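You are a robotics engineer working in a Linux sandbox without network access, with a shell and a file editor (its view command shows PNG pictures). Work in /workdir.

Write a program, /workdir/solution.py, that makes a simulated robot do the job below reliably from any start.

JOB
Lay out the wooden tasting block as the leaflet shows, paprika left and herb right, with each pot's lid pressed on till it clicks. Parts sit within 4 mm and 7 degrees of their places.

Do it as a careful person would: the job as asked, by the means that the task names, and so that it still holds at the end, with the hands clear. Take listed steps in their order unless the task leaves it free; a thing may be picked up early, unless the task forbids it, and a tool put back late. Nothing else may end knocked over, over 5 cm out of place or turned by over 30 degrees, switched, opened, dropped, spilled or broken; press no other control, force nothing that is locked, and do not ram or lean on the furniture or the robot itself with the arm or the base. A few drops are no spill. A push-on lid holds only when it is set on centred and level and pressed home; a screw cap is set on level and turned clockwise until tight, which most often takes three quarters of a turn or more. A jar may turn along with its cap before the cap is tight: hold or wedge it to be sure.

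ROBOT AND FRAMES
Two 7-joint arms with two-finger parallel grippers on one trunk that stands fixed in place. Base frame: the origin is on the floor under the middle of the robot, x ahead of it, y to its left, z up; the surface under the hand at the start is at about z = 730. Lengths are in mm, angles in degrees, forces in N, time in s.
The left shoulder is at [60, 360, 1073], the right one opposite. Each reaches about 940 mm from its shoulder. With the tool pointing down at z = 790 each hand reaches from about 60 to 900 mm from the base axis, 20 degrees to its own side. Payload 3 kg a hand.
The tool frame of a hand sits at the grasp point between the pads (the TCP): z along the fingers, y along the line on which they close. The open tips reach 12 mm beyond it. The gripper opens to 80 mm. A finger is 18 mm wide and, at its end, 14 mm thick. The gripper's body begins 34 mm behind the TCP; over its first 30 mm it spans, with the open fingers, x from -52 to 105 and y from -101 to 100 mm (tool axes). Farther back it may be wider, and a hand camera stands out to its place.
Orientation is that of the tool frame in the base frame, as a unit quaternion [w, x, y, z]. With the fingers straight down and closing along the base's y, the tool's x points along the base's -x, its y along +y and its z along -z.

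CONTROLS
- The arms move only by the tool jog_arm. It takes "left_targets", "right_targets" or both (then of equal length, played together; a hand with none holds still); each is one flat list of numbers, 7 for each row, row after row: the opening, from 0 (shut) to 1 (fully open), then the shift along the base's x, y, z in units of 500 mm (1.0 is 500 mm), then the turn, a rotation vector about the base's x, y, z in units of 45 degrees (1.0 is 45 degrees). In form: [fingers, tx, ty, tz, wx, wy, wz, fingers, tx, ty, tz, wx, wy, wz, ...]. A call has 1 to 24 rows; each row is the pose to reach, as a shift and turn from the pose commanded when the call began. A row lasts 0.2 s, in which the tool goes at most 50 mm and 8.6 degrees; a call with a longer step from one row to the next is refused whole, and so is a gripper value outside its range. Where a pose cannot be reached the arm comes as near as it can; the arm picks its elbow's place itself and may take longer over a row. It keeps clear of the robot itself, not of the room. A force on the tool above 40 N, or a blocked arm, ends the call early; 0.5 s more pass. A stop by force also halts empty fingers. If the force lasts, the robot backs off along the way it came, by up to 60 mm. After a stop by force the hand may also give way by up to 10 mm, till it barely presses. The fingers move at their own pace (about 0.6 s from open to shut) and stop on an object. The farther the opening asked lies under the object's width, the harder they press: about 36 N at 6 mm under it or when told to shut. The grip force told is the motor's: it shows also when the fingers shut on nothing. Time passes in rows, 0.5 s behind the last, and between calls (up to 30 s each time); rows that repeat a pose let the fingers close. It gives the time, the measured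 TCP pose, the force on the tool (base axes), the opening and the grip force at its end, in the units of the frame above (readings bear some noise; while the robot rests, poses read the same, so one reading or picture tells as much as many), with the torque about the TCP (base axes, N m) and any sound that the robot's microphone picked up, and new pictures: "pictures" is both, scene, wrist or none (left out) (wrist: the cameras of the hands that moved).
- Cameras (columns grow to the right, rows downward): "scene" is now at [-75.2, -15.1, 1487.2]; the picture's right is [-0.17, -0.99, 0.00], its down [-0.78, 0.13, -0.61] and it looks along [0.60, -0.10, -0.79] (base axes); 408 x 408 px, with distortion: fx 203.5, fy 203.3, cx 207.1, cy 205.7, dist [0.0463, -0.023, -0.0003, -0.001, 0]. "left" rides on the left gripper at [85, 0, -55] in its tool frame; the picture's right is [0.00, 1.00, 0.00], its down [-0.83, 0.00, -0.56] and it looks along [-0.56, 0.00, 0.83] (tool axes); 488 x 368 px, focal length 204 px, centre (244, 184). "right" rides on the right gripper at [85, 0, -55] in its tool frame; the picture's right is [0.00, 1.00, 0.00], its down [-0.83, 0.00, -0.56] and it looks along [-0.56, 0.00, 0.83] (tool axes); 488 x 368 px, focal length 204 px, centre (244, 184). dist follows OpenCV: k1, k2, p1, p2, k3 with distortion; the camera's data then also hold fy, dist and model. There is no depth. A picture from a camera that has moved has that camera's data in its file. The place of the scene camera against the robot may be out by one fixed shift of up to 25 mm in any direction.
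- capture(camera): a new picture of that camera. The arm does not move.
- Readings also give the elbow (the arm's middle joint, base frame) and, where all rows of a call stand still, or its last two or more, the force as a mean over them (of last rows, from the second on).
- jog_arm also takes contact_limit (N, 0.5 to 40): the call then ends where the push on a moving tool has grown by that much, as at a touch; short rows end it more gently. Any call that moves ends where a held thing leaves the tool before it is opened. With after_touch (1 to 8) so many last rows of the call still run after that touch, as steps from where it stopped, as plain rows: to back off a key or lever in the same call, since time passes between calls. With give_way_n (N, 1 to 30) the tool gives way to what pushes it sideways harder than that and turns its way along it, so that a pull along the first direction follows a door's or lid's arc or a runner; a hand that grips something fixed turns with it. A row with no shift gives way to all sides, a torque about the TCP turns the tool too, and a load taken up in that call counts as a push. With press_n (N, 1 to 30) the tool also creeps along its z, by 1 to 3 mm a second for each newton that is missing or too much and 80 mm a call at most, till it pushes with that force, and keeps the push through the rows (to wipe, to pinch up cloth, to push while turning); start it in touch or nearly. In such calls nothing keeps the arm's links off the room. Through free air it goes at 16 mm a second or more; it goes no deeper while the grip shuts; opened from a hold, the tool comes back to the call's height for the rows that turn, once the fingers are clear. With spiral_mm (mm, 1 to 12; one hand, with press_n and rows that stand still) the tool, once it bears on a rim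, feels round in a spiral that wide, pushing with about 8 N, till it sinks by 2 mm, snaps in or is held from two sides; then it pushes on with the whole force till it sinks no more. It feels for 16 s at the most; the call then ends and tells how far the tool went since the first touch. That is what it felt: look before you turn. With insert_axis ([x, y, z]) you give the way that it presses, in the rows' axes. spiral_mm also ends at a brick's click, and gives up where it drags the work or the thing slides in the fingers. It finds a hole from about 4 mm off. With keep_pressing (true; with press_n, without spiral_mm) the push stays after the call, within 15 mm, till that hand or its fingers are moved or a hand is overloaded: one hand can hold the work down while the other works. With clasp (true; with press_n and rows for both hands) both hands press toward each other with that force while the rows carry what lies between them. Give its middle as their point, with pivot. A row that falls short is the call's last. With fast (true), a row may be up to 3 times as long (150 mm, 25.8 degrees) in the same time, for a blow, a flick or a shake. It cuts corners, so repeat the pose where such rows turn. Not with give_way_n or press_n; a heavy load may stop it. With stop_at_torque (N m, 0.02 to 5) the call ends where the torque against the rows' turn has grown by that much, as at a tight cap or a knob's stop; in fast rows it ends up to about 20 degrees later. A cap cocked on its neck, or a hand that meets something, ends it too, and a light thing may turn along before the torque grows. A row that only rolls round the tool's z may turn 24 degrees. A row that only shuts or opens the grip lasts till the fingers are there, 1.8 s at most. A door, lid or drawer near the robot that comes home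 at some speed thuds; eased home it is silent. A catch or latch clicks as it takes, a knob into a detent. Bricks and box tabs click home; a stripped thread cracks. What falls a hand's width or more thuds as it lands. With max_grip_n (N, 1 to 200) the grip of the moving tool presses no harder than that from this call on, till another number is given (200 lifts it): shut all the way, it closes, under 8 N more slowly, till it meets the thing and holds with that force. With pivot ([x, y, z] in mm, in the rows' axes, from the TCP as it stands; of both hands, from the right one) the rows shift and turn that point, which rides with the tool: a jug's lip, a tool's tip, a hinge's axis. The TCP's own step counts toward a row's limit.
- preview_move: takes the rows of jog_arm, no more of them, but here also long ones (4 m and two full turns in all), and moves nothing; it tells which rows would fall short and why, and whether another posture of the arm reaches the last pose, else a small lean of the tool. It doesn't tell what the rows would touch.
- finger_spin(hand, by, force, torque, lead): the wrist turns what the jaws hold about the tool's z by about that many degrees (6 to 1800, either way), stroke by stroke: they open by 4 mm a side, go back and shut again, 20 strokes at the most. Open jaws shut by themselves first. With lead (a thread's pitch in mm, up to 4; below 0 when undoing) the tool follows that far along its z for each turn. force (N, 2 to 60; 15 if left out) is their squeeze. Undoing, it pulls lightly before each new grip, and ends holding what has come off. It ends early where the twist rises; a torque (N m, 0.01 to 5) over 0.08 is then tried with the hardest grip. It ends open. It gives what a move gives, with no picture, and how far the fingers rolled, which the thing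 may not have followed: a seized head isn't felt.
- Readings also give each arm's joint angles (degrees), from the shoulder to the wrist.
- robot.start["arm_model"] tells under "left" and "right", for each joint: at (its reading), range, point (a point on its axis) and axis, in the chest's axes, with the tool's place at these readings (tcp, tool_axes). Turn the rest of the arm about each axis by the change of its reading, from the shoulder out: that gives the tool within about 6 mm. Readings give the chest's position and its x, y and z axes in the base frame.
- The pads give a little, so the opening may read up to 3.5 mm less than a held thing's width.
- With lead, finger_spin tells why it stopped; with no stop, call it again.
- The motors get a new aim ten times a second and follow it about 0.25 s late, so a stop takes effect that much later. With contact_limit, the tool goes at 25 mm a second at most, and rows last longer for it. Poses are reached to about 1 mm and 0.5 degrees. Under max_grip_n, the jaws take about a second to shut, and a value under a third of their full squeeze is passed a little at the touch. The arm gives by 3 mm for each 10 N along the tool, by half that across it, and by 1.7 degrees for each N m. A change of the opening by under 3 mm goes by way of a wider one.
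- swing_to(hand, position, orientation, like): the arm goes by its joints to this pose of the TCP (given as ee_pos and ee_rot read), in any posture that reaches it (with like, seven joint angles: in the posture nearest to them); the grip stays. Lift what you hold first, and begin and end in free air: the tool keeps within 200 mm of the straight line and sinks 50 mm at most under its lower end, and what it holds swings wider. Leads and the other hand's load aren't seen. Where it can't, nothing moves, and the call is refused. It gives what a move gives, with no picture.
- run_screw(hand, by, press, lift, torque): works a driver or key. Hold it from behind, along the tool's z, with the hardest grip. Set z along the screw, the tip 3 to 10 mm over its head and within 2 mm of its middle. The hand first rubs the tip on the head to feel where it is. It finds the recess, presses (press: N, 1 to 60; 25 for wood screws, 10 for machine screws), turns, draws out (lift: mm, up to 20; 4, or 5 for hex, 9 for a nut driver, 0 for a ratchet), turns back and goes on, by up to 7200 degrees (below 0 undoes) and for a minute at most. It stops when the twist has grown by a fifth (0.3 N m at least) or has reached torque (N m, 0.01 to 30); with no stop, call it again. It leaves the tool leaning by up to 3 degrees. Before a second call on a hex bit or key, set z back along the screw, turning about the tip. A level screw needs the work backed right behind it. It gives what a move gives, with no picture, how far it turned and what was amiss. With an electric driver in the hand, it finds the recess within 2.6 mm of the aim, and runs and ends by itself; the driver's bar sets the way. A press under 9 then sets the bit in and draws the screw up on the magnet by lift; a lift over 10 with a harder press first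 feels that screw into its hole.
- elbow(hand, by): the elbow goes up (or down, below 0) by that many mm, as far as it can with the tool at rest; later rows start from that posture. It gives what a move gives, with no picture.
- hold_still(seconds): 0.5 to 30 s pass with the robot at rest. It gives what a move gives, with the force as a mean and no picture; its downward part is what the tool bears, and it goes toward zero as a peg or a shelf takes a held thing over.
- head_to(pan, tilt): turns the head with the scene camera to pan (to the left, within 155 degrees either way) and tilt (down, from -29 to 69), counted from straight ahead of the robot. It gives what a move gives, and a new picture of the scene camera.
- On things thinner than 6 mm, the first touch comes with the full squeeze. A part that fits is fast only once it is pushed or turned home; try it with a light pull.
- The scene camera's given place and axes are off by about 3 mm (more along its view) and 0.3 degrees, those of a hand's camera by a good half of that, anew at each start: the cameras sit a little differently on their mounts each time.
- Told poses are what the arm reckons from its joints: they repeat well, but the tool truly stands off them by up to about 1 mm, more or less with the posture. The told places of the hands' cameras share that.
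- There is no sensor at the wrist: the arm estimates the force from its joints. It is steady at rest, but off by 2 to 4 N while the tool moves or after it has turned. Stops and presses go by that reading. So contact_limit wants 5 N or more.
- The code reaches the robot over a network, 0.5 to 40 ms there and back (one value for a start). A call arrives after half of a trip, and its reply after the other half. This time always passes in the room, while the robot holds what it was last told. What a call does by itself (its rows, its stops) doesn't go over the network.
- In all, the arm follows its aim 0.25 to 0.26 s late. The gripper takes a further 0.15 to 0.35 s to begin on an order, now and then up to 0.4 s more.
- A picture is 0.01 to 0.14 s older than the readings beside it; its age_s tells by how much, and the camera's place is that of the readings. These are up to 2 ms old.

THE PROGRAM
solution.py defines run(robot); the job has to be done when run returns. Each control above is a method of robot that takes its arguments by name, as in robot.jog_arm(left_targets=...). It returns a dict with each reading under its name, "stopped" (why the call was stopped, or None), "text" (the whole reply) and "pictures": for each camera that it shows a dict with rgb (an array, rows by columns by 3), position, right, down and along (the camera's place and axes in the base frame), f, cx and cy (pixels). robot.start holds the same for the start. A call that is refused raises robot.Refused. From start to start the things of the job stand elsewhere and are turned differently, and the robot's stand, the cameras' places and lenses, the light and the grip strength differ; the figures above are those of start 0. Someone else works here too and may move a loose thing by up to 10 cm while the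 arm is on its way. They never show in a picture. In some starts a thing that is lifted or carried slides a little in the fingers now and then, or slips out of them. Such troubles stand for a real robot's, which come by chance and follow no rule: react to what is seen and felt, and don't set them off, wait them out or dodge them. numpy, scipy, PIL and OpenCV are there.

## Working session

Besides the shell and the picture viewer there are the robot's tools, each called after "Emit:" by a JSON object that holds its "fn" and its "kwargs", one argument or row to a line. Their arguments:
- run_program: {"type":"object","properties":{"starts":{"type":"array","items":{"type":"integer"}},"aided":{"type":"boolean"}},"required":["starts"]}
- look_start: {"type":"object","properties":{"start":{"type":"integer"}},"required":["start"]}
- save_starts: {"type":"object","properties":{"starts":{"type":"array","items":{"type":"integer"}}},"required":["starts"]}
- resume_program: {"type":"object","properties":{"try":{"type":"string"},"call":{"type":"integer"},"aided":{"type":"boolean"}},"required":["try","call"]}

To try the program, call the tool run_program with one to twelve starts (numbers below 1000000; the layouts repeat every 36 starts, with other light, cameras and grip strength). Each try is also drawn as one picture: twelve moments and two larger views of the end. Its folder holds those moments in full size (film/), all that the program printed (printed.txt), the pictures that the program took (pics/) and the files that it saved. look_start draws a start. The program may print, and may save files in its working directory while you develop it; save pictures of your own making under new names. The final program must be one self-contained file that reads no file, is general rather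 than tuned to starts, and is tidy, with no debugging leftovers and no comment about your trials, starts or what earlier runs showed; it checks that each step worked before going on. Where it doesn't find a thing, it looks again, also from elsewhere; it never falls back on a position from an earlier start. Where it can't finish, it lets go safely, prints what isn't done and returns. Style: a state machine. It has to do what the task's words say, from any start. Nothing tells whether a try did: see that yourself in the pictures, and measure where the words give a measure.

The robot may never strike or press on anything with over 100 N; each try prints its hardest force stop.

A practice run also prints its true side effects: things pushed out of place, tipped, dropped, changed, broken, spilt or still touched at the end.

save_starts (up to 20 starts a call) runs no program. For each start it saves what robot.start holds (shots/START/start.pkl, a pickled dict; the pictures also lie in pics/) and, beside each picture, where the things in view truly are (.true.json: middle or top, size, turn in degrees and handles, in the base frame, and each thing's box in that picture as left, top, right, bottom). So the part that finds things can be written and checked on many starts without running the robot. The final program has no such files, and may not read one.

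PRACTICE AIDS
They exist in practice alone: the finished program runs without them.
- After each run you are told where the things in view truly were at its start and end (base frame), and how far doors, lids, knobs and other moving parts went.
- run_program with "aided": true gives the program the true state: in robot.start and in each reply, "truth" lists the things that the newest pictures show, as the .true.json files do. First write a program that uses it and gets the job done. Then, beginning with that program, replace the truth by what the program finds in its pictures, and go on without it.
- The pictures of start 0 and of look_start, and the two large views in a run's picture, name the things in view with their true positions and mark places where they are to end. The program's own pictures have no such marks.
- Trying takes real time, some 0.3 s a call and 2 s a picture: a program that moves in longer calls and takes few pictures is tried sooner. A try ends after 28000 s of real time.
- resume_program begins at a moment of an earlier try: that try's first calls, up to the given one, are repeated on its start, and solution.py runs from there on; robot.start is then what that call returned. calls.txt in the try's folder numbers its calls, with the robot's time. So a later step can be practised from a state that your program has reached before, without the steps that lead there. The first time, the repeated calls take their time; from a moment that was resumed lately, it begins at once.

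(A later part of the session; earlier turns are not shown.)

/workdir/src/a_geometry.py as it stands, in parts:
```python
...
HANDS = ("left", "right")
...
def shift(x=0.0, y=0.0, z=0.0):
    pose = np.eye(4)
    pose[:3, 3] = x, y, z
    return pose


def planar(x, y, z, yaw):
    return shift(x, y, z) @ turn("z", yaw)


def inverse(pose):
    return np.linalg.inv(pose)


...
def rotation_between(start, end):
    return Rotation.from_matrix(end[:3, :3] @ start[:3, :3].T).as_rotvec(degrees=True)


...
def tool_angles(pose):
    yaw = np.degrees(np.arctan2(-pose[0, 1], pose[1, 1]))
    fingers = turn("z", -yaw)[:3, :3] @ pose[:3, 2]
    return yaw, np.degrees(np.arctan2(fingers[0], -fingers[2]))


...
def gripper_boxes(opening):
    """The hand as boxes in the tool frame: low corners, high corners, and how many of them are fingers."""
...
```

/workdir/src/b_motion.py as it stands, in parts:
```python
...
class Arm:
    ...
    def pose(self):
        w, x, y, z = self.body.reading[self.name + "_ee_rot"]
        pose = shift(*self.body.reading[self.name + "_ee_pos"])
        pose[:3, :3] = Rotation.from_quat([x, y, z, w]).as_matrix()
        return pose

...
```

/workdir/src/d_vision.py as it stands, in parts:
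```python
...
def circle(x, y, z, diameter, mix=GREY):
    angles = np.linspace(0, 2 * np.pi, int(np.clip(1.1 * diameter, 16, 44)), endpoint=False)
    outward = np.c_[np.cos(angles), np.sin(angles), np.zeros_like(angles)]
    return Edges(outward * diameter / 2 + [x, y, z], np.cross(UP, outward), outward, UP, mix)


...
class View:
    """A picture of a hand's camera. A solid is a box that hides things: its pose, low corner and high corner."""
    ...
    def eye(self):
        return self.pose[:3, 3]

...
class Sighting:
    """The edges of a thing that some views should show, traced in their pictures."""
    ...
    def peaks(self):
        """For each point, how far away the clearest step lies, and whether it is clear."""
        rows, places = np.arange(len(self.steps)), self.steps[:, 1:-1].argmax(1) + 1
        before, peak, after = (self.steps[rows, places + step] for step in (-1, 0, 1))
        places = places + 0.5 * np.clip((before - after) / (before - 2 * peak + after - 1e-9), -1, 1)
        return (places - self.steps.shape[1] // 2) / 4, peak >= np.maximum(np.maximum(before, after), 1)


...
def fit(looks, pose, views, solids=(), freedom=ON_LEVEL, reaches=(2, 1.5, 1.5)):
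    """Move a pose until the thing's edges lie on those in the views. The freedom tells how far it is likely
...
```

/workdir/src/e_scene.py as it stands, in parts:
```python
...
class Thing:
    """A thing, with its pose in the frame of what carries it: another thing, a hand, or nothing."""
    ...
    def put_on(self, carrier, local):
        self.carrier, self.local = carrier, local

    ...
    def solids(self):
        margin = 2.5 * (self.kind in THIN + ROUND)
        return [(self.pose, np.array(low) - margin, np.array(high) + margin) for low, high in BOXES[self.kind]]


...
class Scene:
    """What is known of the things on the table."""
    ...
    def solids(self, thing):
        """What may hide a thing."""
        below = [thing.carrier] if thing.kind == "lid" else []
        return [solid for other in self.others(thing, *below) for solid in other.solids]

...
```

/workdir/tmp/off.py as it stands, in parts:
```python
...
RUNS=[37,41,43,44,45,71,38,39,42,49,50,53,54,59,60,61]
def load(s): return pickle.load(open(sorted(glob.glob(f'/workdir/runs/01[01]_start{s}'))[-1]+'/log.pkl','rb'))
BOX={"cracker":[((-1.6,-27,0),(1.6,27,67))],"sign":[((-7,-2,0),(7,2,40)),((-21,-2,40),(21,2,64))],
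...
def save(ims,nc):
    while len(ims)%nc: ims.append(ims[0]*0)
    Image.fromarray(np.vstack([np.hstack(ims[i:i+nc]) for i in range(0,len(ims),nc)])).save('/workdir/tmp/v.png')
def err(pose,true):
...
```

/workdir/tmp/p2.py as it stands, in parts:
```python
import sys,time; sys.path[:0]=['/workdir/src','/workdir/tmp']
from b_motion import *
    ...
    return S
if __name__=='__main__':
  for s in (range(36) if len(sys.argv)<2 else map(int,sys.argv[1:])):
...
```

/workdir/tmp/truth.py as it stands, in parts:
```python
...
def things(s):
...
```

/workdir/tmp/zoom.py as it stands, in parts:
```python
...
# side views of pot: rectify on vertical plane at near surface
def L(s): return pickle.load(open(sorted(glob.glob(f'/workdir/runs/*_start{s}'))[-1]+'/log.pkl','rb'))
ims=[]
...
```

```bash
cd /workdir && python3 tmp/an.py 016_start21 0.5 | cut -c1-150; python3 tmp/an.py 016_start22[0-4] 0.5| cut -c1-150
```

```text
== 016_start217 524.1 #347 END cpu 48
   212.2 #141 touch 8 left 6.6 op 2.2 | insert herb cracker pic 33
   341.3 #220 fit block 1 n89 s0.89 l0.89 d0.15 a0.89 move 1.7 2.7 -0.29 | carry paprika pot pic 51
   503.6 #331 fit block 1 n90 s0.96 l0.96 d0.26 a0.96 move -1.7 -3.0 -0.08 | carry spoon pic 76
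== 016_start218 615.5 #422 END cpu 42
   272.6 #181 fit block 2 n120 s0.60 l0.12 d0.23 a0.54 move 0.0 0.0 -0.06 | carry paprika sign pic 41
   382.0 #249 touch 8 left 14.7 op 43.4 | insert herb pot pic 58
   385.4 #253 touch 8 left 15.4 op 43.4 | insert herb pot pic 58
   388.8 #256 touch 8 left 16.9 op 43.4 | insert herb pot pic 58
   405.0 #267 fit paprika lid 1 n43 s1.00 l1.00 d1.19 a1.00 move 4.4 0.1 0.02 | approach paprika lid pic 60
   405.0 #267 SEEK pic 61
   431.8 #287 fit block 2 n123 s0.64 l0.45 d0.14 a0.64 move 0.0 0.1 -0.01 | carry paprika lid pic 66
   431.8 #287 fit paprika pot 2 n66 s0.70 l0.45 d0.20 a0.70 move -1.4 0.1 0.00 | carry paprika lid pic 66
   431.8 #287 fit paprika pot 1 n20 s0.61 l0.61 d0.30 a0.00 move -0.9 1.1 -0.00 | carry paprika lid pic 66
   431.8 #287 SEEK pic 68
   440.8 #294 DIVERT PAPRIKA LID pic 71
   445.2 #298 fit paprika pot 2 n68 s0.72 l0.42 d0.19 a0.72 move -0.2 0.3 0.00 | carry paprika lid pic 71
   445.2 #298 fit paprika pot 1 n22 s0.69 l0.69 d0.31 a0.00 move -0.7 0.8 -0.00 | carry paprika lid pic 71
   445.2 #298 SEEK pic 73
   454.1 #305 DIVERT PAPRIKA LID pic 76
   458.5 #309 fit block 2 n122 s0.64 l0.39 d0.13 a0.64 move 0.0 0.1 -0.03 | carry paprika lid pic 76
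   458.5 #309 fit paprika pot 2 n64 s0.68 l0.39 d0.19 a0.68 move -0.8 -0.2 0.00 | carry paprika lid pic 76
   458.5 #309 fit paprika pot 1 n20 s0.62 l0.62 d0.33 a0.00 move -1.3 1.1 -0.00 | carry paprika lid pic 76
   458.5 #309 SEEK pic 78
   467.5 #316 DIVERT PAPRIKA LID pic 81
   471.9 #320 fit block 2 n130 s0.68 l0.53 d0.15 a0.68 move 0.2 0.8 -0.30 | carry paprika lid pic 81
   471.9 #320 fit paprika pot 2 n59 s0.63 l0.34 d0.20 a0.63 move -0.0 -1.0 0.00 | carry paprika lid pic 81
   471.9 #320 fit paprika pot 1 n21 s0.68 l0.68 d0.36 a0.00 move -0.9 -0.1 -0.00 | carry paprika lid pic 81
   471.9 #320 SEEK pic 83
   481.0 #327 DIVERT PAPRIKA LID pic 86
   519.4 #353 fit block 2 n159 s0.72 l0.42 d0.14 a0.72 move 0.1 -0.1 -0.12 | carry herb lid pic 91
   519.4 #353 fit herb pot 2 n64 s0.72 l0.36 d0.22 a0.72 move -1.9 0.4 0.00 | carry herb lid pic 91
   519.4 #353 fit herb pot 1 n16 s0.59 l0.59 d0.37 a0.00 move -0.8 1.3 -0.00 | carry herb lid pic 91
   519.4 #353 SEEK pic 93
   528.9 #360 DIVERT HERB LID pic 96
   540.2 #368 touch 22 left -0.9 op 50.2 | press_lid herb lid pic 98
   601.0 #413 fit block 1 n50 s0.57 l0.57 d0.29 a0.57 move 3.1 0.1 0.02 | release spoon pic 108
   611.2 #420 fit block 3 n262 s0.95 l1.00 d0.13 a0.93 move -3.0 -0.1 -0.11 | inspect pic 109
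== 016_start219 515.6 #356 END cpu 29
   342.2 #233 STOPPED stopped in row 7 (right hand): the held thing left the tool; the commanded pose is now the measured one | grasp herb pot pic 56
   343.9 #233 SETBACK the right hand was stopped: stopped in row 7 (right hand): the held thing left the tool; the commanded pose is  | grasp herb pot
   343.9 #233 RECOVER HERB POT pic 56
   345.2 #234 SEEK pic 56
   512.0 #354 fit paprika lid 3 n77 s0.64 l0.53 d0.24 a0.62 move 0.8 0.3 -0.00 | inspect pic 84
== 016_start220 512.0 #353 END cpu 31
   99.6 #52 fit block 1 n313 s1.00 l1.00 d0.12 a1.00 move -2.2 -2.8 -0.06 | carry paprika cracker pic 11
   379.8 #256 touch 8 left 4.7 op 50.2 | press_lid paprika lid pic 63
   379.8 #257 STOPPED stopped in row 2 (right hand): it sank and bears again, or is held from two sides; the commanded pose is now th | press_lid papr
   386.5 #260 fit paprika lid 1 n21 s0.50 l0.50 d0.33 a0.50 move -0.0 -0.6 -0.00 | release paprika lid pic 63
   388.0 #261 SEEK pic 64
   416.6 #282 fit block 1 n128 s0.82 l0.82 d0.17 a0.82 move 2.1 3.0 0.06 | carry herb lid pic 69
   418.8 #284 fit herb pot 2 n68 s0.75 l0.43 d0.20 a0.75 move -0.0 0.1 0.00 | carry herb lid pic 69
   418.8 #284 fit herb pot 1 n19 s0.63 l0.63 d0.27 a0.00 move -0.1 1.5 -0.00 | carry herb lid pic 69
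   418.8 #284 SEEK pic 71
   428.3 #291 DIVERT HERB LID pic 74
   439.3 #299 touch 22 left -0.9 op 49.9 | press_lid herb lid pic 76
   491.4 #337 fit block 1 n117 s0.91 l0.91 d0.21 a0.91 move -2.6 -3.0 -0.02 | carry spoon pic 84
   508.3 #351 fit herb lid 3 n69 s0.57 l0.39 d0.22 a0.57 move 0.7 -0.8 0.00 | inspect pic 87
   508.3 #351 fit herb lid 1 n21 s0.54 l0.54 d0.39 a0.54 move -1.5 -1.2 -0.00 | inspect pic 87
== 016_start221 615.2 #406 END cpu 50
   58.0 #37 paprika pot (0.0 0.0 0.0 y0.0 l0.0) LOST | take_stock pic 9
   58.0 #37 SURVEY pic 9
   319.2 #207 touch 8 left 16.1 op 3.7 | insert paprika sign pic 53
   350.1 #231 touch 8 left 16.6 op 3.7 | insert herb sign pic 59
   534.8 #353 touch 8 left 4.4 op 49.9 | press_lid herb lid pic 85
   534.8 #354 STOPPED stopped in row 2 (right hand): it sank and bears again, or is held from two sides; the commanded pose is now th | press_lid herb
   611.3 #404 fit paprika lid 3 n68 s0.55 l0.24 d0.22 a0.55 move 0.8 0.5 -0.00 | inspect pic 96
== 016_start222 533.5 #365 END cpu 37
   299.2 #194 touch 8 left -3.6 op 3.6 | insert herb sign pic 48
   352.4 #233 fit block 2 n156 s0.65 l0.45 d0.17 a0.50 move 0.0 -0.0 0.00 | carry herb pot pic 56
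   352.4 #233 fit block 1 n31 s0.48 l0.48 d0.27 a0.29 move 0.9 -0.3 0.09 | carry herb pot pic 56
   352.4 #233 SEEK pic 58
   362.2 #240 DIVERT HERB POT pic 61
   367.3 #244 fit block 2 n156 s0.66 l0.42 d0.16 a0.50 move -0.0 -0.0 0.01 | carry herb pot pic 61
   367.3 #244 fit block 1 n28 s0.43 l0.43 d0.43 a0.26 move -0.4 -0.2 0.10 | carry herb pot pic 61
   367.3 #244 SEEK pic 63
   377.1 #251 DIVERT HERB POT pic 66
   382.1 #255 fit block 2 n162 s0.68 l0.48 d0.14 a0.54 move -0.0 -0.0 -0.02 | carry herb pot pic 66
   382.1 #255 fit block 1 n32 s0.51 l0.51 d0.27 a0.31 move -0.0 -0.1 -0.10 | carry herb pot pic 66
   382.1 #255 SEEK pic 68
   391.9 #262 DIVERT HERB POT pic 71
   397.2 #266 fit block 2 n159 s0.67 l0.45 d0.16 a0.52 move -0.0 0.0 0.01 | carry herb pot pic 71
   397.2 #266 fit block 1 n27 s0.42 l0.42 d0.38 a0.27 move -0.5 0.0 0.10 | carry herb pot pic 71
   397.2 #266 SEEK pic 73
   406.9 #273 DIVERT HERB POT pic 76
   411.7 #277 fit block 2 n159 s0.65 l0.43 d0.14 a0.51 move 0.0 0.0 0.02 | carry herb pot pic 76
   411.7 #277 fit block 1 n29 s0.43 l0.43 d0.27 a0.27 move 0.1 -0.0 0.09 | carry herb pot pic 76
   411.7 #277 SEEK pic 78
   421.6 #284 DIVERT HERB POT pic 81
   518.6 #353 touch 8 left -3.1 op 5.7 | insert spoon pic 98
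== 016_start223 530.7 #352 END cpu 28
   122.9 #73 touch 8 left 18.1 op 2.4 | insert paprika cracker pic 18
   126.3 #77 touch 8 left 18.1 op 2.4 | insert paprika cracker pic 18
   129.7 #80 touch 8 left 18.2 op 2.4 | insert paprika cracker pic 18
== 016_start224 560.4 #391 END cpu 35
   294.1 #205 fit paprika pot 1 n65 s0.82 l0.82 d0.22 a0.82 move -0.3 -5.0 0.00 | approach paprika pot pic 49
   386.0 #267 fit paprika lid 1 n22 s0.51 l0.51 d0.35 a0.51 move -0.5 1.0 -0.00 | release paprika lid pic 63
   399.2 #276 fit herb lid 2 n41 s0.48 l0.00 d0.32 a0.24 move -0.0 -0.0 0.00 | approach herb lid pic 64
   399.2 #276 fit herb lid 1 n0 s0.00 l0.00 dinf a0.00 move 0.0 0.0 0.00 | approach herb lid pic 64
   399.2 #276 SEEK pic 66
   431.3 #299 touch 8 left 4.9 op 50.2 | press_lid herb lid pic 73
   431.3 #300 STOPPED stopped in row 2 (left hand): it sank and bears again, or is held from two sides; the commanded pose is now the | press_lid herb
   462.5 #316 fit block 1 n71 s0.63 l0.63 d0.31 a0.63 move -6.0 -0.4 -0.03 | carry spoon pic 76
   464.4 #318 fit block 2 n94 s0.61 l0.48 d0.28 a0.61 move 0.0 -0.0 -0.02 | carry spoon pic 76
   464.4 #318 fit block 1 n41 s0.49 l0.49 d0.48 a0.49 move -4.0 0.1 0.06 | carry spoon pic 76
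   464.4 #318 SEEK pic 78
   472.5 #325 DIVERT SPOON pic 81
   477.1 #327 fit block 1 n67 s0.60 l0.60 d0.31 a0.60 move -6.1 -0.2 -0.02 | carry spoon pic 81
   477.1 #327 DIVERT SPOON pic 82
   479.8 #331 fit block 2 n93 s0.61 l0.50 d0.28 a0.61 move -0.0 -0.1 0.07 | carry spoon pic 82
   479.8 #331 fit block 1 n39 s0.50 l0.50 d0.48 a0.50 move -3.4 -0.2 0.02 | carry spoon pic 82
   479.8 #331 SEEK pic 84
   488.0 #338 DIVERT SPOON pic 87
   493.0 #340 fit block 1 n69 s0.62 l0.62 d0.31 a0.62 move -6.0 -0.0 -0.01 | carry spoon pic 87
   493.0 #340 DIVERT SPOON pic 88
   495.8 #344 fit block 2 n94 s0.61 l0.50 d0.28 a0.61 move -0.0 0.1 -0.04 | carry spoon pic 88
   495.8 #344 fit block 1 n40 s0.50 l0.50 d0.51 a0.50 move -3.4 0.4 0.03 | carry spoon pic 88
   495.8 #344 SEEK pic 90
   503.9 #351 DIVERT SPOON pic 93
```

```bash
cd /workdir && python3 tmp/an.py 016_start225 0.5 | cut -c1-130 | head -40; python3 tmp/an.py 016_start226 0.5| cut -c1-130 | grep -v "RECOVER\|DIVERT" | head -20;  python3 tmp/an.py 016_start227 0.5| cut -c1-110 | grep -v "RECOVER\|DIVERT" | awk 'NR<9 || !/touch/' | head -30; python3 tmp/an.py 016_start228 0.5| cut -c1-130 | grep -v "RECOVER\|DIVERT" | head -14
```

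```text
== 016_start225 721.5 #496 END cpu 64
   59.4 #37 herb pot (0.0 0.0 0.0 y0.0 l0.0) LOST | take_stock pic 9
   59.4 #37 SURVEY pic 9
   368.2 #242 fit block 1 n134 s0.91 l0.91 d0.15 a0.87 move -0.9 3.3 -0.11 | carry paprika pot pic 61
   393.6 #258 fit herb pot 2 n78 s0.51 l0.03 d0.21 a0.25 move -0.0 -0.1 0.00 | approach herb pot pic 64
   393.6 #258 fit herb pot 1 n9 s0.11 l0.11 d1.04 a0.00 move 9.8 -0.5 -0.00 | approach herb pot pic 64
   393.6 #258 SEEK pic 66
   415.9 #275 STOPPED stopped in row 7 (right hand): the held thing left the tool; the commanded pose is now the measured one | gr
   417.8 #275 SETBACK the right hand was stopped: stopped in row 7 (right hand): the held thing left the tool; the commanded pose 
   417.8 #275 RECOVER HERB POT pic 71
   418.9 #276 SEEK pic 71
   459.1 #305 fit paprika lid 1 n41 s0.95 l0.95 d2.11 a0.95 move -1.0 -0.8 -0.03 | approach paprika lid pic 79
   459.1 #305 SEEK pic 80
   469.0 #314 fit paprika lid 1 n28 s0.88 l0.88 d1.29 a0.88 move -1.2 0.6 0.09 | approach paprika lid pic 83
   469.0 #314 SEEK pic 84
   482.7 #324 fit paprika lid 1 n33 s0.97 l0.97 d1.24 a0.97 move -1.3 -0.2 0.18 | approach paprika lid pic 87
   482.7 #324 SEEK pic 88
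   496.4 #334 fit paprika lid 1 n30 s0.94 l0.94 d1.30 a0.94 move -1.5 -0.0 0.09 | approach paprika lid pic 91
   496.4 #334 SEEK pic 92
   513.3 #345 fit paprika lid 1 n40 s0.95 l0.95 d2.06 a0.95 move 0.5 1.4 -0.00 | approach paprika lid pic 95
   513.3 #345 SEEK pic 96
   522.8 #354 fit paprika lid 1 n33 s0.92 l0.92 d1.33 a0.92 move -0.8 -0.1 0.03 | approach paprika lid pic 99
   522.8 #354 SEEK pic 100
   552.6 #374 STOPPED stopped in row 8 (left hand): the held thing left the tool; the commanded pose is now the measured one | gra
   554.7 #374 SETBACK the left hand was stopped: stopped in row 8 (left hand): the held thing left the tool; the commanded pose is
   554.7 #374 RECOVER HERB LID pic 105
   555.6 #375 SEEK pic 105
   582.9 #395 fit block 2 n91 s0.57 l0.43 d0.24 a0.57 move 0.0 0.1 0.12 | carry herb lid pic 110
   582.9 #395 fit block 1 n29 s0.44 l0.44 d0.43 a0.44 move 0.5 2.4 -0.17 | carry herb lid pic 110
   582.9 #395 SEEK pic 112
   592.9 #402 DIVERT HERB LID pic 115
   597.5 #406 fit block 2 n89 s0.55 l0.45 d0.22 a0.55 move 0.0 0.3 -0.02 | carry herb lid pic 115
   597.5 #406 fit block 1 n31 s0.46 l0.46 d0.37 a0.46 move -0.1 0.8 0.15 | carry herb lid pic 115
   597.5 #406 SEEK pic 117
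   607.5 #413 DIVERT HERB LID pic 120
   612.7 #417 fit block 2 n91 s0.55 l0.43 d0.16 a0.55 move -0.1 0.4 -0.34 | carry herb lid pic 120
   612.7 #417 fit block 1 n35 s0.54 l0.54 d0.37 a0.54 move -0.2 3.1 -0.51 | carry herb lid pic 120
   612.7 #417 fit herb pot 2 n54 s0.59 l0.23 d0.24 a0.59 move 0.4 -2.4 0.00 | carry herb lid pic 120
   612.7 #417 fit herb pot 1 n21 s0.70 l0.70 d0.29 a0.00 move 0.1 -0.3 -0.00 | carry herb lid pic 120
   612.7 #417 SEEK pic 122
== 016_start226 683.0 #432 END cpu 59
   294.6 #190 touch 8 left 17.9 op 3.4 | insert paprika sign pic 43
   326.5 #212 SETBACK swing_to was refused: it found no way there; nothing moved | carry herb sign pic 47
   327.9 #213 SETBACK swing_to was refused: it found no way there; nothing moved | carry herb sign pic 47
   327.9 #213 SETBACK swing_to was refused: it found no way there; nothing moved | carry herb sign pic 47
   327.9 #213 SETBACK swing_to was refused: it found no way there; nothing moved | carry herb sign pic 47
   327.9 #213 SETBACK swing_to was refused: it found no way there; nothing moved | carry herb sign pic 47
   465.4 #289 touch 8 left 14.1 op 43.4 | insert herb pot pic 64
   469.0 #293 touch 8 left 14.2 op 43.4 | insert herb pot pic 64
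   472.6 #296 touch 8 left 14.3 op 43.4 | insert herb pot pic 64
   476.2 #299 touch 8 left 14.6 op 43.4 | insert herb pot pic 64
   479.6 #302 touch 8 left 15.9 op 43.4 | insert herb pot pic 64
   509.7 #323 fit paprika pot 2 n89 s0.74 l0.41 d0.16 a0.74 move 0.5 -0.5 0.00 | carry paprika lid pic 68
   590.4 #373 touch 8 left 5.1 op 49.9 | press_lid herb lid pic 80
   590.4 #374 STOPPED stopped in row 2 (right hand): it sank and bears again, or is held from two sides; the commanded pose is now
   600.5 #377 fit herb lid 1 n21 s0.49 l0.49 d0.31 a0.49 move -2.4 -1.2 -0.00 | release herb lid pic 80
   602.2 #378 SEEK pic 81
== 016_start227 856.8 #566 END cpu 111
   100.0 #55 touch 8 left 4.3 op 2.1 | insert paprika cracker pic 13
   187.2 #121 touch 8 left 18.4 op 1.8 | insert herb cracker pic 28
   190.9 #125 touch 8 left 18.3 op 1.8 | insert herb cracker pic 28
   194.4 #128 touch 8 left 18.2 op 1.8 | insert herb cracker pic 28
   198.1 #131 touch 8 left 18.3 op 1.8 | insert herb cracker pic 28
   201.7 #134 touch 8 left 18.1 op 1.8 | insert herb cracker pic 28
   205.3 #137 touch 8 left 18.3 op 1.8 | insert herb cracker pic 28
   221.0 #150 SETBACK the herb cracker did not go in | insert herb cracker pic 28
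   227.2 #155 SETBACK the right hand fell short | carry herb cracker pic 29
   269.4 #192 SETBACK the herb cracker did not go in | insert herb cracker pic 32
   312.5 #228 SETBACK the herb cracker did not go in | insert herb cracker pic 35
   353.2 #264 SETBACK the herb cracker did not go in | insert herb cracker pic 38
   360.6 #269 SETBACK the right hand fell short | carry herb cracker pic 39
   368.5 #275 SETBACK the right hand fell short | carry herb cracker pic 40
   376.4 #281 SETBACK the right hand fell short | carry herb cracker pic 41
   384.4 #287 SETBACK the right hand fell short | carry herb cracker pic 42
   393.7 #295 SETBACK the right hand fell short | insert herb cracker pic 45
   403.1 #303 SETBACK the right hand fell short | insert herb cracker pic 47
   412.6 #311 SETBACK the right hand fell short | insert herb cracker pic 49
   422.1 #319 SETBACK the right hand fell short | insert herb cracker pic 51
   431.6 #327 SETBACK the right hand fell short | insert herb cracker pic 53
   441.1 #335 SETBACK the right hand fell short | insert herb cracker pic 55
   450.6 #343 SETBACK the right hand fell short | insert herb cracker pic 57
   455.4 #348 HEARD thud | carry herb cracker pic 57
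   455.4 #348 STOPPED stopped in row 8 (right hand): the held thing left the tool; the commanded pose is now t
   457.5 #348 SETBACK the right hand was stopped: stopped in row 8 (right hand): the held thing left the tool;
   460.0 #349 SEEK pic 58
   466.7 #355 confirm herb cracker False 0.00 | seek pic 58
   466.7 #355 confirm herb cracker False 0.00 | seek pic 58
== 016_start228 632.5 #410 END cpu 76
   310.0 #208 fit block 1 n99 s0.77 l0.77 d0.24 a0.49 move 0.1 -0.1 0.01 | release herb sign pic 48
   353.0 #216 fit paprika pot 1 n22 s0.51 l0.51 d0.40 a0.51 move 0.8 -3.1 0.00 | approach paprika pot pic 49
   365.0 #224 SETBACK swing_to was refused: it found no way there; nothing moved | carry paprika pot pic 51
   365.0 #224 SETBACK swing_to was refused: it found no way there; nothing moved | carry paprika pot pic 51
   365.0 #224 SETBACK swing_to was refused: it found no way there; nothing moved | carry paprika pot pic 51
   365.0 #224 SETBACK swing_to was refused: it found no way there; nothing moved | carry paprika pot pic 51
   365.0 #224 SETBACK swing_to was refused: it found no way there; nothing moved | carry paprika pot pic 51
   365.0 #224 SETBACK swing_to was refused: it found no way there; nothing moved | carry paprika pot pic 51
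   374.0 #231 touch 8 left 6.5 op 42.3 | insert paprika pot pic 53
   377.2 #234 fit paprika pot 1 n23 s0.53 l0.53 d0.28 a0.53 move -0.8 1.0 0.00 | release paprika pot pic 53
   467.7 #294 fit block 2 n84 s0.54 l0.44 d0.21 a0.54 move 0.1 0.6 -0.19 | carry paprika lid pic 66
   467.7 #294 fit block 1 n33 s0.44 l0.44 d0.44 a0.44 move 0.3 0.6 -0.18 | carry paprika lid pic 66
   467.7 #294 SEEK pic 68
```

```bash
cd /workdir && cat > tmp/rv.py <<'E'
import sys,glob,pickle,time; sys.path[:0]=['/workdir/src','/workdir/tmp']
from f_job import *
from types import SimpleNamespace as NS
from PIL import Image
from functools import lru_cache
np.set_printoptions(precision=2,suppress=True,linewidth=170)
@lru_cache(4)
def load(s): return pickle.load(open(sorted(glob.glob(f'/workdir/runs/*_start{s}' if '_' not in str(s) else f'/workdir/runs/{s}'))[-1]+'/log.pkl','rb'))
def handpose(P):
    T=shift(*P['ee']); T[:3,:3]=P['R']; return T
def scene_at(P):
    S=Scene(); S.things=[Thing(k,f,p,None,bool(l or h)) for k,f,p,l,h,c in P['things']]
    for t,(k,f,p,l,h,c) in zip(S.things,P['things']):
        if c is not None: t.put_on(S.things[c],inverse(P['things'][c][2])@p)
    S.block=S.things[0]; S.board=S.things[1] if len(S.things)>1 else None
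    return S
def mkview(P,mount=None):
    T=handpose(P); held=[Thing(k,f,p) for k,f,p,l,h,c in P['things'] if h]
    return View(P,NS(mount=P['mount'] if mount is None else mount,name=P['hand']),hand_solids(T,P['opening'])+[s for t in held for s in t.solids])
if 'hand_solids' not in globals():
    def hand_solids(T,op):
        lo,hi,n=gripper_boxes(op); return [(T,a-1,b+1) for a,b in zip(lo[:n+1],hi[:n+1])]
def draw(v,looks,pose,solids,sc=2,reach=1.5,im=None):
    im=cv2.resize(v.rgb.astype(np.uint8),None,fx=sc,fy=sc,interpolation=cv2.INTER_CUBIC) if im is None else np.ascontiguousarray(im[::-1,::-1])
    S=Sighting(looks,pose,[v],solids,reach); m,c=S.peaks()
    for p,o in zip(S.pixels,c&(np.abs(m)<0.8)): cv2.circle(im,tuple(int(round(x)) for x in (p+0.5)*sc-0.5),1,(0,255,255) if o else (255,0,255),-1)
    return np.ascontiguousarray(im[::-1,::-1])
def save(ims,nc):
    while len(ims)%nc: ims.append(ims[0]*0)
    Image.fromarray(np.vstack([np.hstack(ims[i:i+nc]) for i in range(0,len(ims),nc)])).save('/workdir/tmp/v.png')
if __name__=='__main__':
    sc=float(sys.argv[1]); nc=int(sys.argv[2]); ims=[]
    for a in sys.argv[3:]:
        s,i,*kinds=a.split(':'); P=load(s)[int(i)]; v=mkview(P); S=scene_at(P); im=None
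        for t in S.things:
            if t.kind in kinds and not t.lost: im=draw(v,t.looks,t.pose,S.solids(t),sc,im=im)
        if im is None: im=np.ascontiguousarray(cv2.resize(P['rgb'],None,fx=sc,fy=sc,interpolation=cv2.INTER_CUBIC)[::-1,::-1])
        cv2.putText(im,f"{s} {i} {P['tag']}",(5,15),0,0.5,(255,255,0),1); ims.append(im)
    save(ims,nc)
E
python3 tmp/rv.py 1.3 3 218:42:block 218:67:block:pot 222:57:block 224:76:block 224:77:block 220:87:lid
```

```text
(no output)
```

View /workdir/tmp/v.png

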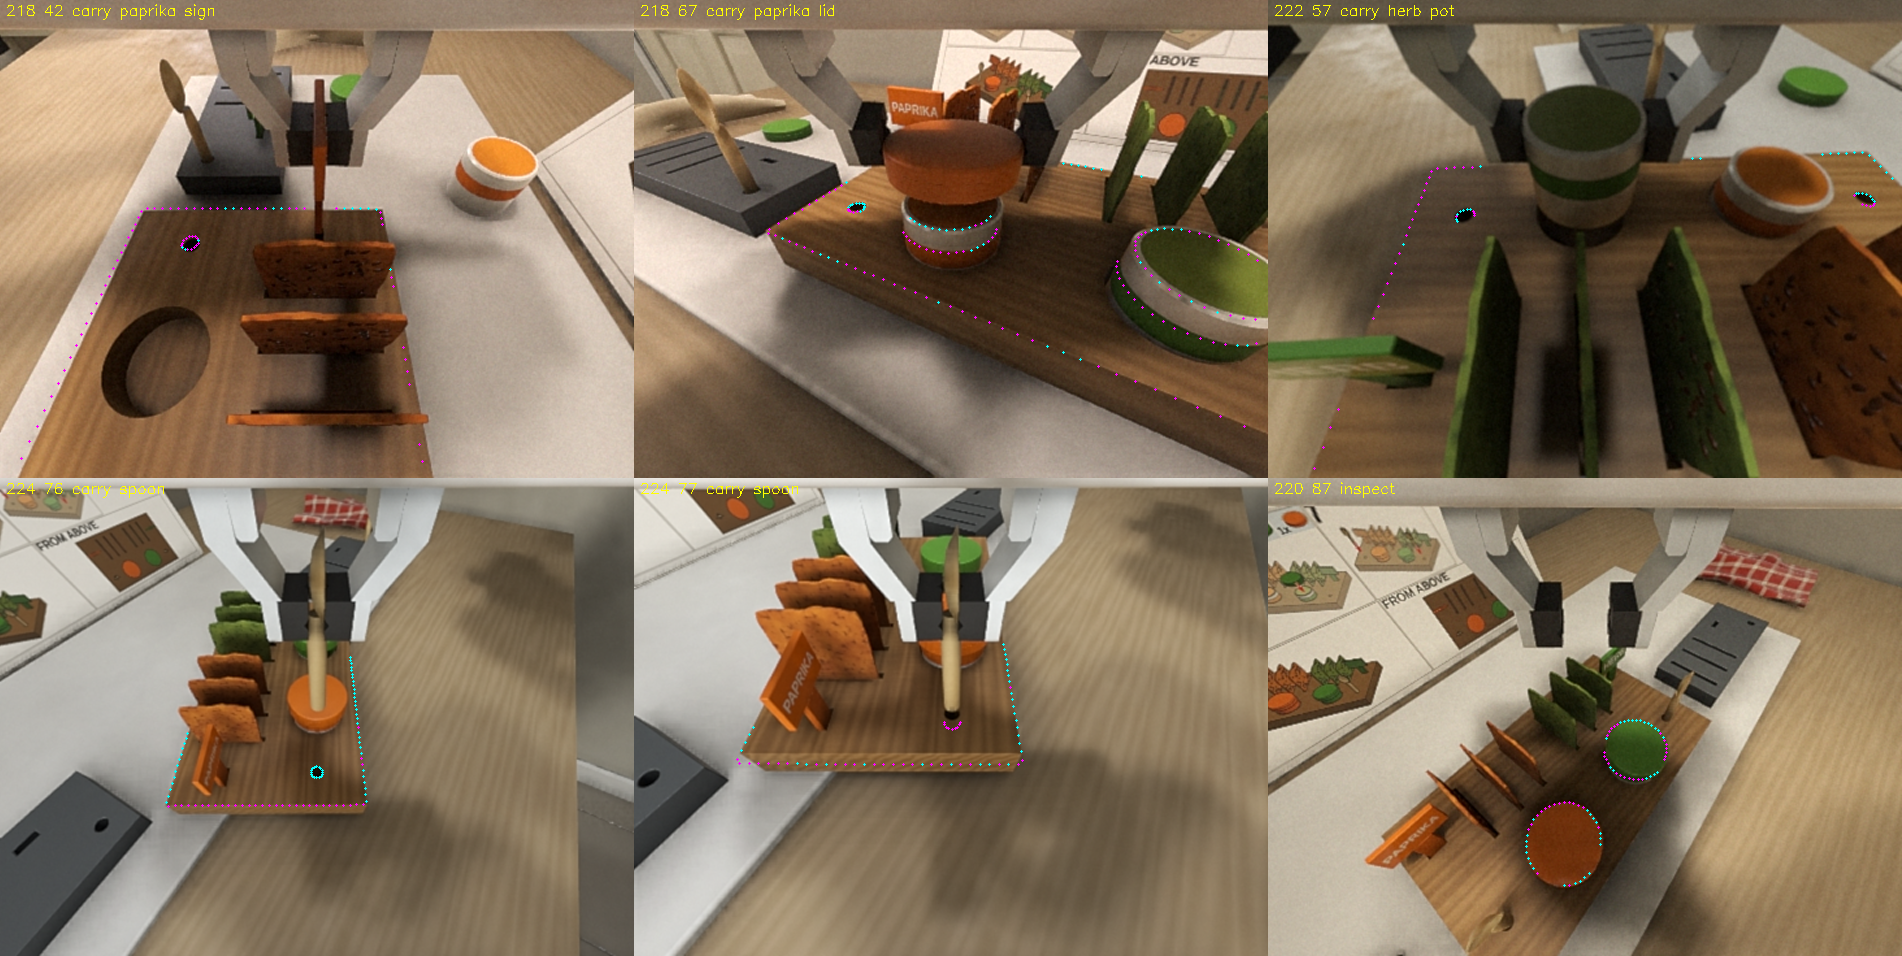

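```bash
cd /workdir/tmp && cat > q1.py <<'E'
from rv import *
TR={217:(628,-119,-37),218:(705,-110,-90),219:(562,-146,17),220:(655,-210,-90),221:(646,-106,-6),222:(571,-116,170),223:(541,-112,72),224:(571,-159,-61),225:(675,-112,-57),226:(705,-87,16),227:(677,-67,-87),228:(755,-110,-90)}
if __name__=='__main__':
  for s in (218,222,220):
    L=load(s); print(s,{k:v for k,v in L[20].items() if k in('f','cx','cy','dist','fy','age_s','model')},[ (h,next(P['mount'][:3,3] for P in L[::-1] if P['hand']==h),rotation_between(np.eye(4),next(P['mount'] for P in L[::-1] if P['hand']==h))) for h in HANDS])
    T=planar(*TR[s][:2],764,TR[s][2])
    for i,P in enumerate(L[:60]):
        if P['tag'].startswith(('carry','calib')) and (i<13 or i>36):
            S=scene_at(P); v=mkview(P,next(Q['mount'] for Q in L[::-1] if Q['hand']==P['hand']))
            f=fit(S.block.looks,T,[v],S.solids(S.block),(6,6,4,0.01,0.01,3),reaches=(4,3,2,1.5,1.5)); e=f.pose[:3,3]-T[:3,3]
            g=fit(S.block.looks,T,[v],S.solids(S.block)); 
            print(' ',i,P['tag'][:20],P['hand'][0],'z%.0f yaw%.0f tilt%.0f'%(P['ee'][2],*tool_angles(handpose(P))),'age',P.get('age_s'),'n%d s%.2f'%(f.count,f.support),e,'| level s%.2f'%g.support,g.pose[:2,3]-T[:2,3])
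E
python3 q1.py
```

```text
218 {'f': 203.6, 'cx': 244.0, 'cy': 184.0, 'age_s': 0.124} [('left', array([-1.01, -2.41,  1.46]), array([ 0.27, -0.02,  0.04])), ('right', array([ 0.71, -0.81, -2.23]), array([-0.01,  0.02, -0.02]))]
  3 calibrate r z926 yaw-44 tilt0 age 0.131 n317 s1.00 [ 0.58 -0.73 -0.13] | level s1.00 [ 0.51 -0.73]
  4 calibrate r z925 yaw21 tilt0 age 0.129 n323 s1.00 [ 0.89 -0.58  0.11] | level s1.00 [ 0.97 -0.58]
  5 calibrate r z925 yaw86 tilt-0 age 0.113 n335 s0.97 [ 0.68 -0.83  0.09] | level s0.97 [ 0.69 -0.81]
  6 calibrate l z925 yaw-101 tilt-0 age 0.134 n345 s0.99 [-0.79 -0.37  0.07] | level s0.99 [-0.78 -0.38]
  7 calibrate l z925 yaw-36 tilt-0 age 0.116 n322 s1.00 [-1.21 -0.55  0.39] | level s0.99 [-0.99 -0.55]
  8 calibrate l z925 yaw29 tilt0 age 0.134 n322 s1.00 [-1.02 -0.34 -0.05] | level s1.00 [-1.05 -0.34]
  11 carry paprika cracke r z909 yaw-0 tilt0 age 0.121 n364 s1.00 [ 0.83 -0.57  0.31] | level s1.00 [ 0.84 -0.59]
  12 carry paprika cracke r z837 yaw-0 tilt0 age 0.107 n284 s1.00 [ 0.44 -0.15 -0.25] | level s1.00 [ 0.35 -0.13]
  37 carry herb cracker r z845 yaw0 tilt23 age 0.129 n62 s0.97 [ 1.14 -0.61  0.28] | level s0.97 [ 1.39 -0.75]
  41 carry paprika sign r z910 yaw90 tilt-0 age 0.12 n109 s0.96 [-1.54  0.44  0.9 ] | level s0.92 [-1.99  0.89]
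  42 carry paprika sign r z834 yaw90 tilt-0 age 0.104 n72 s0.89 [ 0.59 -0.63  0.39] | level s0.84 [ 0.23 -0.33]
  46 carry herb sign r z910 yaw90 tilt0 age 0.126 n163 s0.98 [ 1.22 -0.85 -0.06] | level s0.98 [ 1.23 -0.87]
  47 carry herb sign r z834 yaw90 tilt0 age 0.129 n111 s0.97 [ 0.9  -0.14  0.1 ] | level s0.97 [ 0.84 -0.08]
  51 carry paprika pot l z910 yaw-35 tilt32 age 0.106 n84 s0.80 [-0.62 -0.87  0.32] | level s0.76 [-0.49 -0.84]
  52 carry paprika pot l z815 yaw-35 tilt32 age 0.136 n116 s0.82 [-0.78 -0.56  0.68] | level s0.75 [-0.16 -0.17]
  56 carry herb pot r z910 yaw-176 tilt-0 age 0.104 n154 s1.00 [ 0.47 -1.23  0.  ] | level s1.00 [ 0.47 -1.24]
  57 carry herb pot r z811 yaw-177 tilt-0 age 0.109 n57 s1.00 [ 0.86 -0.5   0.33] | level s0.92 [ 0.52 -0.76]
222 {'f': 203.6, 'cx': 244.0, 'cy': 184.0, 'age_s': 0.029} [('left', array([ 1.23, -0.26, -1.16]), array([-0.18,  0.05, -0.04])), ('right', array([-0.43, -1.29, -2.52]), array([0.23, 0.02, 0.04]))]
  3 calibrate r z925 yaw-40 tilt0 age 0.024 n317 s0.89 [ 1.67 -0.05 -0.11] | level s0.89 [ 1.65 -0.04]
  4 calibrate r z924 yaw25 tilt0 age 0.023 n315 s0.87 [1.48 0.05 0.2 ] | level s0.86 [1.55 0.1 ]
  5 calibrate r z925 yaw90 tilt0 age 0.036 n262 s0.81 [ 1.66  0.02 -0.09] | level s0.82 [ 1.63 -0.03]
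  6 calibrate l z925 yaw-108 tilt-0 age 0.038 n312 s0.96 [ 0.62  0.05 -0.05] | level s0.97 [0.62 0.08]
  7 calibrate l z925 yaw-43 tilt0 age 0.03 n332 s0.92 [ 0.55 -0.18  0.02] | level s0.92 [ 0.55 -0.19]
  8 calibrate l z926 yaw22 tilt0 age 0.042 n319 s0.90 [ 0.51 -0.03  0.09] | level s0.89 [ 0.54 -0.03]
  11 carry paprika cracke l z910 yaw-100 tilt-0 age 0.035 n337 s0.93 [ 0.49 -0.26  0.2 ] | level s0.92 [ 0.47 -0.27]
  12 carry paprika cracke l z842 yaw-100 tilt-0 age 0.04 n275 s0.96 [0.05 0.14 0.03] | level s0.96 [0.05 0.12]
  37 carry herb cracker r z841 yaw80 tilt-0 age 0.042 n110 s0.81 [1.57 0.3  0.43] | level s0.77 [1.44 0.57]
  41 carry paprika sign r z910 yaw-10 tilt0 age 0.033 n102 s0.86 [ 2.11  0.33 -0.16] | level s0.87 [2.01 0.33]
  42 carry paprika sign r z834 yaw-11 tilt0 age 0.022 n74 s0.91 [ 1.21 -0.04  0.34] | level s0.92 [1.54 0.1 ]
  46 carry herb sign r z910 yaw-10 tilt0 age 0.041 n136 s0.81 [1.6  0.12 0.27] | level s0.79 [1.71 0.2 ]
  47 carry herb sign r z834 yaw-10 tilt0 age 0.04 n93 s0.82 [1.07 0.35 0.29] | level s0.82 [1.26 0.51]
  51 carry paprika pot r z910 yaw71 tilt0 age 0.041 n133 s0.89 [1.55 0.02 0.37] | level s0.89 [1.59 0.12]
  52 carry paprika pot r z811 yaw71 tilt0 age 0.014 n58 s0.92 [ 1.42 -0.25  0.64] | level s0.91 [2.12 0.35]
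  56 carry herb pot r z910 yaw76 tilt-0 age 0.017 n132 s0.76 [1.79 0.04 0.26] | level s0.73 [2.02 0.02]
  57 carry herb pot r z811 yaw76 tilt-0 age 0.015 n41 s0.61 [ 1.67 -0.16  0.58] | level s0.45 [1.26 0.55]
220 {'f': 203.6, 'cx': 244.0, 'cy': 184.0, 'age_s': 0.04} [('left', array([-1.13,  0.54, -2.35]), array([ 0.09, -0.21, -0.08])), ('right', array([0.35, 0.56, 0.34]), array([-0.22, -0.12, -0.1 ]))]
  3 calibrate r z925 yaw-51 tilt0 age 0.04 n314 s1.00 [-1.09  2.33  0.07] | level s1.00 [-1.05  2.33]
  4 calibrate r z925 yaw14 tilt0 age 0.037 n324 s1.00 [-1.17  2.5   0.09] | level s1.00 [-1.11  2.5 ]
  5 calibrate r z925 yaw79 tilt-0 age 0.03 n345 s1.00 [-0.94  2.35  0.  ] | level s1.00 [-0.94  2.35]
  6 calibrate l z925 yaw-109 tilt-0 age 0.02 n359 s0.99 [1.72 0.42 0.28] | level s0.99 [1.73 0.34]
  7 calibrate l z925 yaw-43 tilt0 age 0.043 n324 s1.00 [1.44 0.18 0.06] | level s1.00 [1.47 0.17]
  8 calibrate l z925 yaw21 tilt0 age 0.022 n323 s1.00 [ 1.66  0.34 -0.07] | level s1.00 [1.61 0.35]
  11 carry paprika cracke r z910 yaw0 tilt-0 age 0.044 n313 s1.00 [-1.19  2.48  0.05] | level s1.00 [-1.17  2.48]
  12 carry paprika cracke r z837 yaw0 tilt-0 age 0.022 n284 s1.00 [-1.17  2.24  0.3 ] | level s1.00 [-1.02  2.22]
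  37 carry herb cracker r z841 yaw0 tilt0 age 0.038 n77 s0.96 [-1.12  2.42 -0.02] | level s0.96 [-1.14  2.43]
  41 carry paprika sign r z911 yaw90 tilt0 age 0.044 n105 s0.91 [-0.84  2.22 -0.08] | level s0.91 [-0.83  2.18]
  42 carry paprika sign r z835 yaw90 tilt0 age 0.018 n67 s0.85 [-1.08  2.39  0.2 ] | level s0.85 [-1.23  2.53]
  46 carry herb sign r z909 yaw90 tilt-0 age 0.028 n150 s0.96 [-0.95  2.42  0.03] | level s0.96 [-0.96  2.43]
  47 carry herb sign r z834 yaw90 tilt-0 age 0.032 n109 s0.98 [-0.95  2.43  0.08] | level s0.98 [-1.    2.48]
  51 carry paprika pot r z910 yaw169 tilt0 age 0.046 n144 s1.00 [-0.97  2.72  0.49] | level s0.99 [-1.11  2.67]
  52 carry paprika pot r z811 yaw169 tilt-0 age 0.026 n64 s1.00 [-1.94  3.52 -0.73] | level s1.00 [-1.14  2.83]
  56 carry herb pot r z910 yaw11 tilt0 age 0.035 n111 s0.84 [-1.11  2.49  0.03] | level s0.84 [-1.1   2.49]
  57 carry herb pot r z815 yaw11 tilt0 age 0.024 n89 s0.72 [-1.04  2.58  0.06] | level s0.72 [-1.02  2.56]
```

```bash
cd /workdir && grep -n "plan\|fit\|touch" runs/016_start227/notes.txt | sed -n 22,34p | cut -c1-150; grep "plan" runs/016_start227/notes.txt | tail -8 | cut -c1-150 | uniq -f2; cat > tmp/cl.py <<'E'
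import pickle,sys,glob,numpy as np
sys.path[:0]=['/workdir/src']
from a_geometry import *
np.set_printoptions(precision=1,suppress=True,linewidth=200)
C=pickle.load(open(sorted(glob.glob(f'/workdir/runs/*_start{sys.argv[1]}'))[-1]+'/calls.pkl','rb'))
for j in range(int(sys.argv[2]),int(sys.argv[3])):
    n,k,r=C[j]
    if n=='capture': continue
    h=k.get('hand') or ('left' if 'left_targets' in k else 'right')
    w,x,y,z=r[h+'_ee_rot']; P=np.eye(4); P[:3,:3]=Rotation.from_quat([x,y,z,w]).as_matrix()
    print(j+1,n[:5],h[0],np.array(k['position']) if 'position' in k else np.array(k[h+'_targets'])[-6:-3]*500,'->',np.array(r[h+'_ee_pos']),np.array(tool_angles(P)),'F',np.array(r[h+'_wrist_force']),'op',r[h+'_opening'],'q',np.round(r[h+'_joint angles']).astype(int),(r['stopped'] or '')[28:70],[l[:150] for l in r['text'].split('\n') if not l.startswith(('left','right','chest','head ','time','stopped'))] or '')
E
python3 tmp/cl.py 227 108 124; python3 tmp/cl.py 227 150 155
```

```text
58: 161.7 #102   plan herb cracker right cost 8 tilt -0 from (724.2 -270.5 744.0 y-89.9 l0.0) to block (714.0 -86.4 746.0 y-87.4 l0.0) spin 0
60: 171.5 #108     fit holder 1 n107 s0.86 l0.86 d0.18 a0.86 move -0.2 0.5 0.04 (724.8 -309.3 760.0 y-89.8 l0.0)
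61: 173.3 #110     fit holder 2 n206 s0.82 l0.80 d0.12 a0.82 move 0.1 -0.2 -0.02 (724.6 -309.4 760.0 y-89.8 l0.0)
64: 182.3 #117     fit block 1 n211 s0.98 l0.98 d0.13 a0.97 move -0.6 -2.2 -0.07 (675.8 -65.6 764.0 y-87.4 l0.0)
65: 184.1 #119     fit block 2 n319 s0.86 l0.97 d0.09 a0.85 move 0.7 0.1 0.01 (675.9 -66.3 764.0 y-87.4 l0.0)
67: 187.2 #121     touch 8 left 18.4 op 1.8
68: 188.3 #123     fit block 1 n137 s0.91 l0.91 d0.16 a0.91 move -0.0 0.0 -0.14 (675.9 -66.2 764.0 y-87.5 l0.0)
69: 190.9 #125     touch 8 left 18.3 op 1.8
70: 194.4 #128     touch 8 left 18.2 op 1.8
71: 198.1 #131     touch 8 left 18.3 op 1.8
72: 201.7 #134     touch 8 left 18.1 op 1.8
73: 205.3 #137     touch 8 left 18.3 op 1.8
74: 208.6 #140     touch 8 left 18.4 op 1.8
 558.1 #423   plan herb cracker left cost 32 tilt 16 from (725.8 201.8 744.0 y-89.8 l0.0) to block (714.2 -138.6 746.0 y-87.5 l0.0) spin 0
 586.8 #443   plan paprika sign right cost 8 tilt 0 from (741.2 -342.8 744.0 y-88.7 l0.0) to block (706.9 43.3 746.0 y-87.7 l0.0) spin 0
 621.0 #467   plan herb sign left cost 64 tilt -23 from (743.8 157.7 744.0 y-89.5 l0.0) to block (714.3 -173.4 746.0 y-87.8 l0.0) spin 0
 654.9 #490   plan paprika pot left cost 73 tilt -46 from (931.2 162.1 740.0 y0.0 l0.0) to board (589.4 221.8 730.0 y-90.0 l0.0) spin -62
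 695.5 #505   plan paprika pot left cost 70 tilt -40 from (929.2 161.2 740.0 y0.0 l0.0) to board (589.4 221.8 730.0 y-90.0 l0.0) spin -67
 738.4 #523   plan paprika pot left cost 70 tilt -40 from (929.3 161.1 740.0 y0.0 l0.0) to board (589.4 221.8 730.0 y-90.0 l0.0) spin -67
 781.5 #541   plan paprika pot left cost 70 tilt -40 from (929.3 161.4 740.0 y0.0 l0.0) to board (589.4 221.8 730.0 y-90.0 l0.0) spin -67
 813.3 #552   plan paprika pot left cost 70 tilt -40 from (929.4 161.2 740.0 y0.0 l0.0) to board (589.4 221.8 730.0 y-90.0 l0.0) spin -67
109 jog_a r [  0.5   0.2 -62. ] -> [ 724.5 -270.2  847.5] [ 0.  -0.2] F [ 0.7  0.1 -0.2] op 13.3 q [ 36  43 -33  97  30  48 -10]  
111 jog_a r [ -0.2  -0.1 -15. ] -> [ 724.3 -270.5  832.7] [ 0.  -0.2] F [-2.  -0.7  0.9] op 13.3 q [ 36  45 -32  97  30  47 -10]  
112 jog_a r [  0.   0. -30.] -> [ 724.2 -270.1  802.9] [ 0.  -0.1] F [3.2 0.2 0. ] op 13.3 q [ 34  48 -30  96  32  45 -11]  
113 jog_a r [0. 0. 0.] -> [ 724.2 -270.1  803. ] [ 0.  -0.1] F [2.9 0.4 0.3] op 2.3 q [ 34  48 -30  96  32  45 -11]  
114 jog_a r [ 0.  0. 25.] -> [ 724.7 -270.3  827.9] [ 0.  -0.1] F [ 1.6  1.  -2.1] op 1.8 q [ 35  45 -31  97  30  47 -10]  
115 jog_a r [ 0.  0. 82.] -> [ 724.7 -270.4  910.3] [ 0.  -0.2] F [ 3.4 -0.4 -3.4] op 1.8 q [ 38  37 -36  97  26  54  -8]  
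116 swing r [714.  -86.4 910. ] -> [713.9 -85.9 910.3] [2.6 0.2] F [ 3.4 -0.7 -1. ] op 1.8 q [ 48  43 -32  86  25  58   6]  
118 jog_a r [ -2.2   0.4 -73. ] -> [711.7 -86.1 837.2] [2.6 0.2] F [ 2.5  0.8 -2.5] op 1.8 q [ 46  49 -28  87  27  51   5]  
120 jog_a r [ 0.1 -0.7 -6. ] -> [711.6 -86.8 830.9] [2.6 0.2] F [ 1.4 -1.9 -0.8] op 1.8 q [ 45  49 -28  87  28  50   5]  
121 jog_a r [  0.   0. -30.] -> [711.9 -85.6 823.4] [2.6 0.2] F [-0.4  0.7  0.9] op 1.8 q [ 45  50 -28  87  28  50   5] ): the force on the tool changed by as muc 
122 jog_a r [0. 0. 5.] -> [712.1 -86.  828.5] [2.6 0.2] F [1.6 2.4 1.2] op 1.8 q [ 45  49 -28  87  27  50   5]  
124 jog_a r [-0.  -0.1 -0. ] -> [712.1 -86.  828.3] [2.6 0.2] F [2.  2.2 0.7] op 1.8 q [ 45  49 -28  87  27  50   5]  
151 jog_a r [ 0.   0.  81.6] -> [712.2 -83.5 909.7] [2.6 0. ] F [-0.5 -1.2 -0.5] op 1.8 q [ 45  42 -28  87  22  57   9]  
152 swing r [711.8 -86.7 910. ] -> [711.6 -87.2 909.9] [2.6 0. ] F [ 1.  -1.2  0.6] op 1.8 q [ 48  42 -32  87  25  58   6]  
154 jog_a r [  0.1  -0.7 -73. ] -> [712.4 -86.8 840.6] [2.6 0.1] F [-0.9 -0.7  7.7] op 1.8 q [ 46  48 -29  87  28  52   5]  
155 jog_a r [-0.4 -0.6 -3.6] -> [712.5 -86.7 840.5] [2.6 0.2] F [-1.1 -1.3 12.5] op 1.8 q [ 46  48 -29  87  28  51   5]  
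```

```bash
cd /workdir && python3 tmp/rv.py 1.3 3 227:24:holder 227:25:holder 227:27:block 223:17:block 226:63:block 218:57:block
```

```text
(no output)
```

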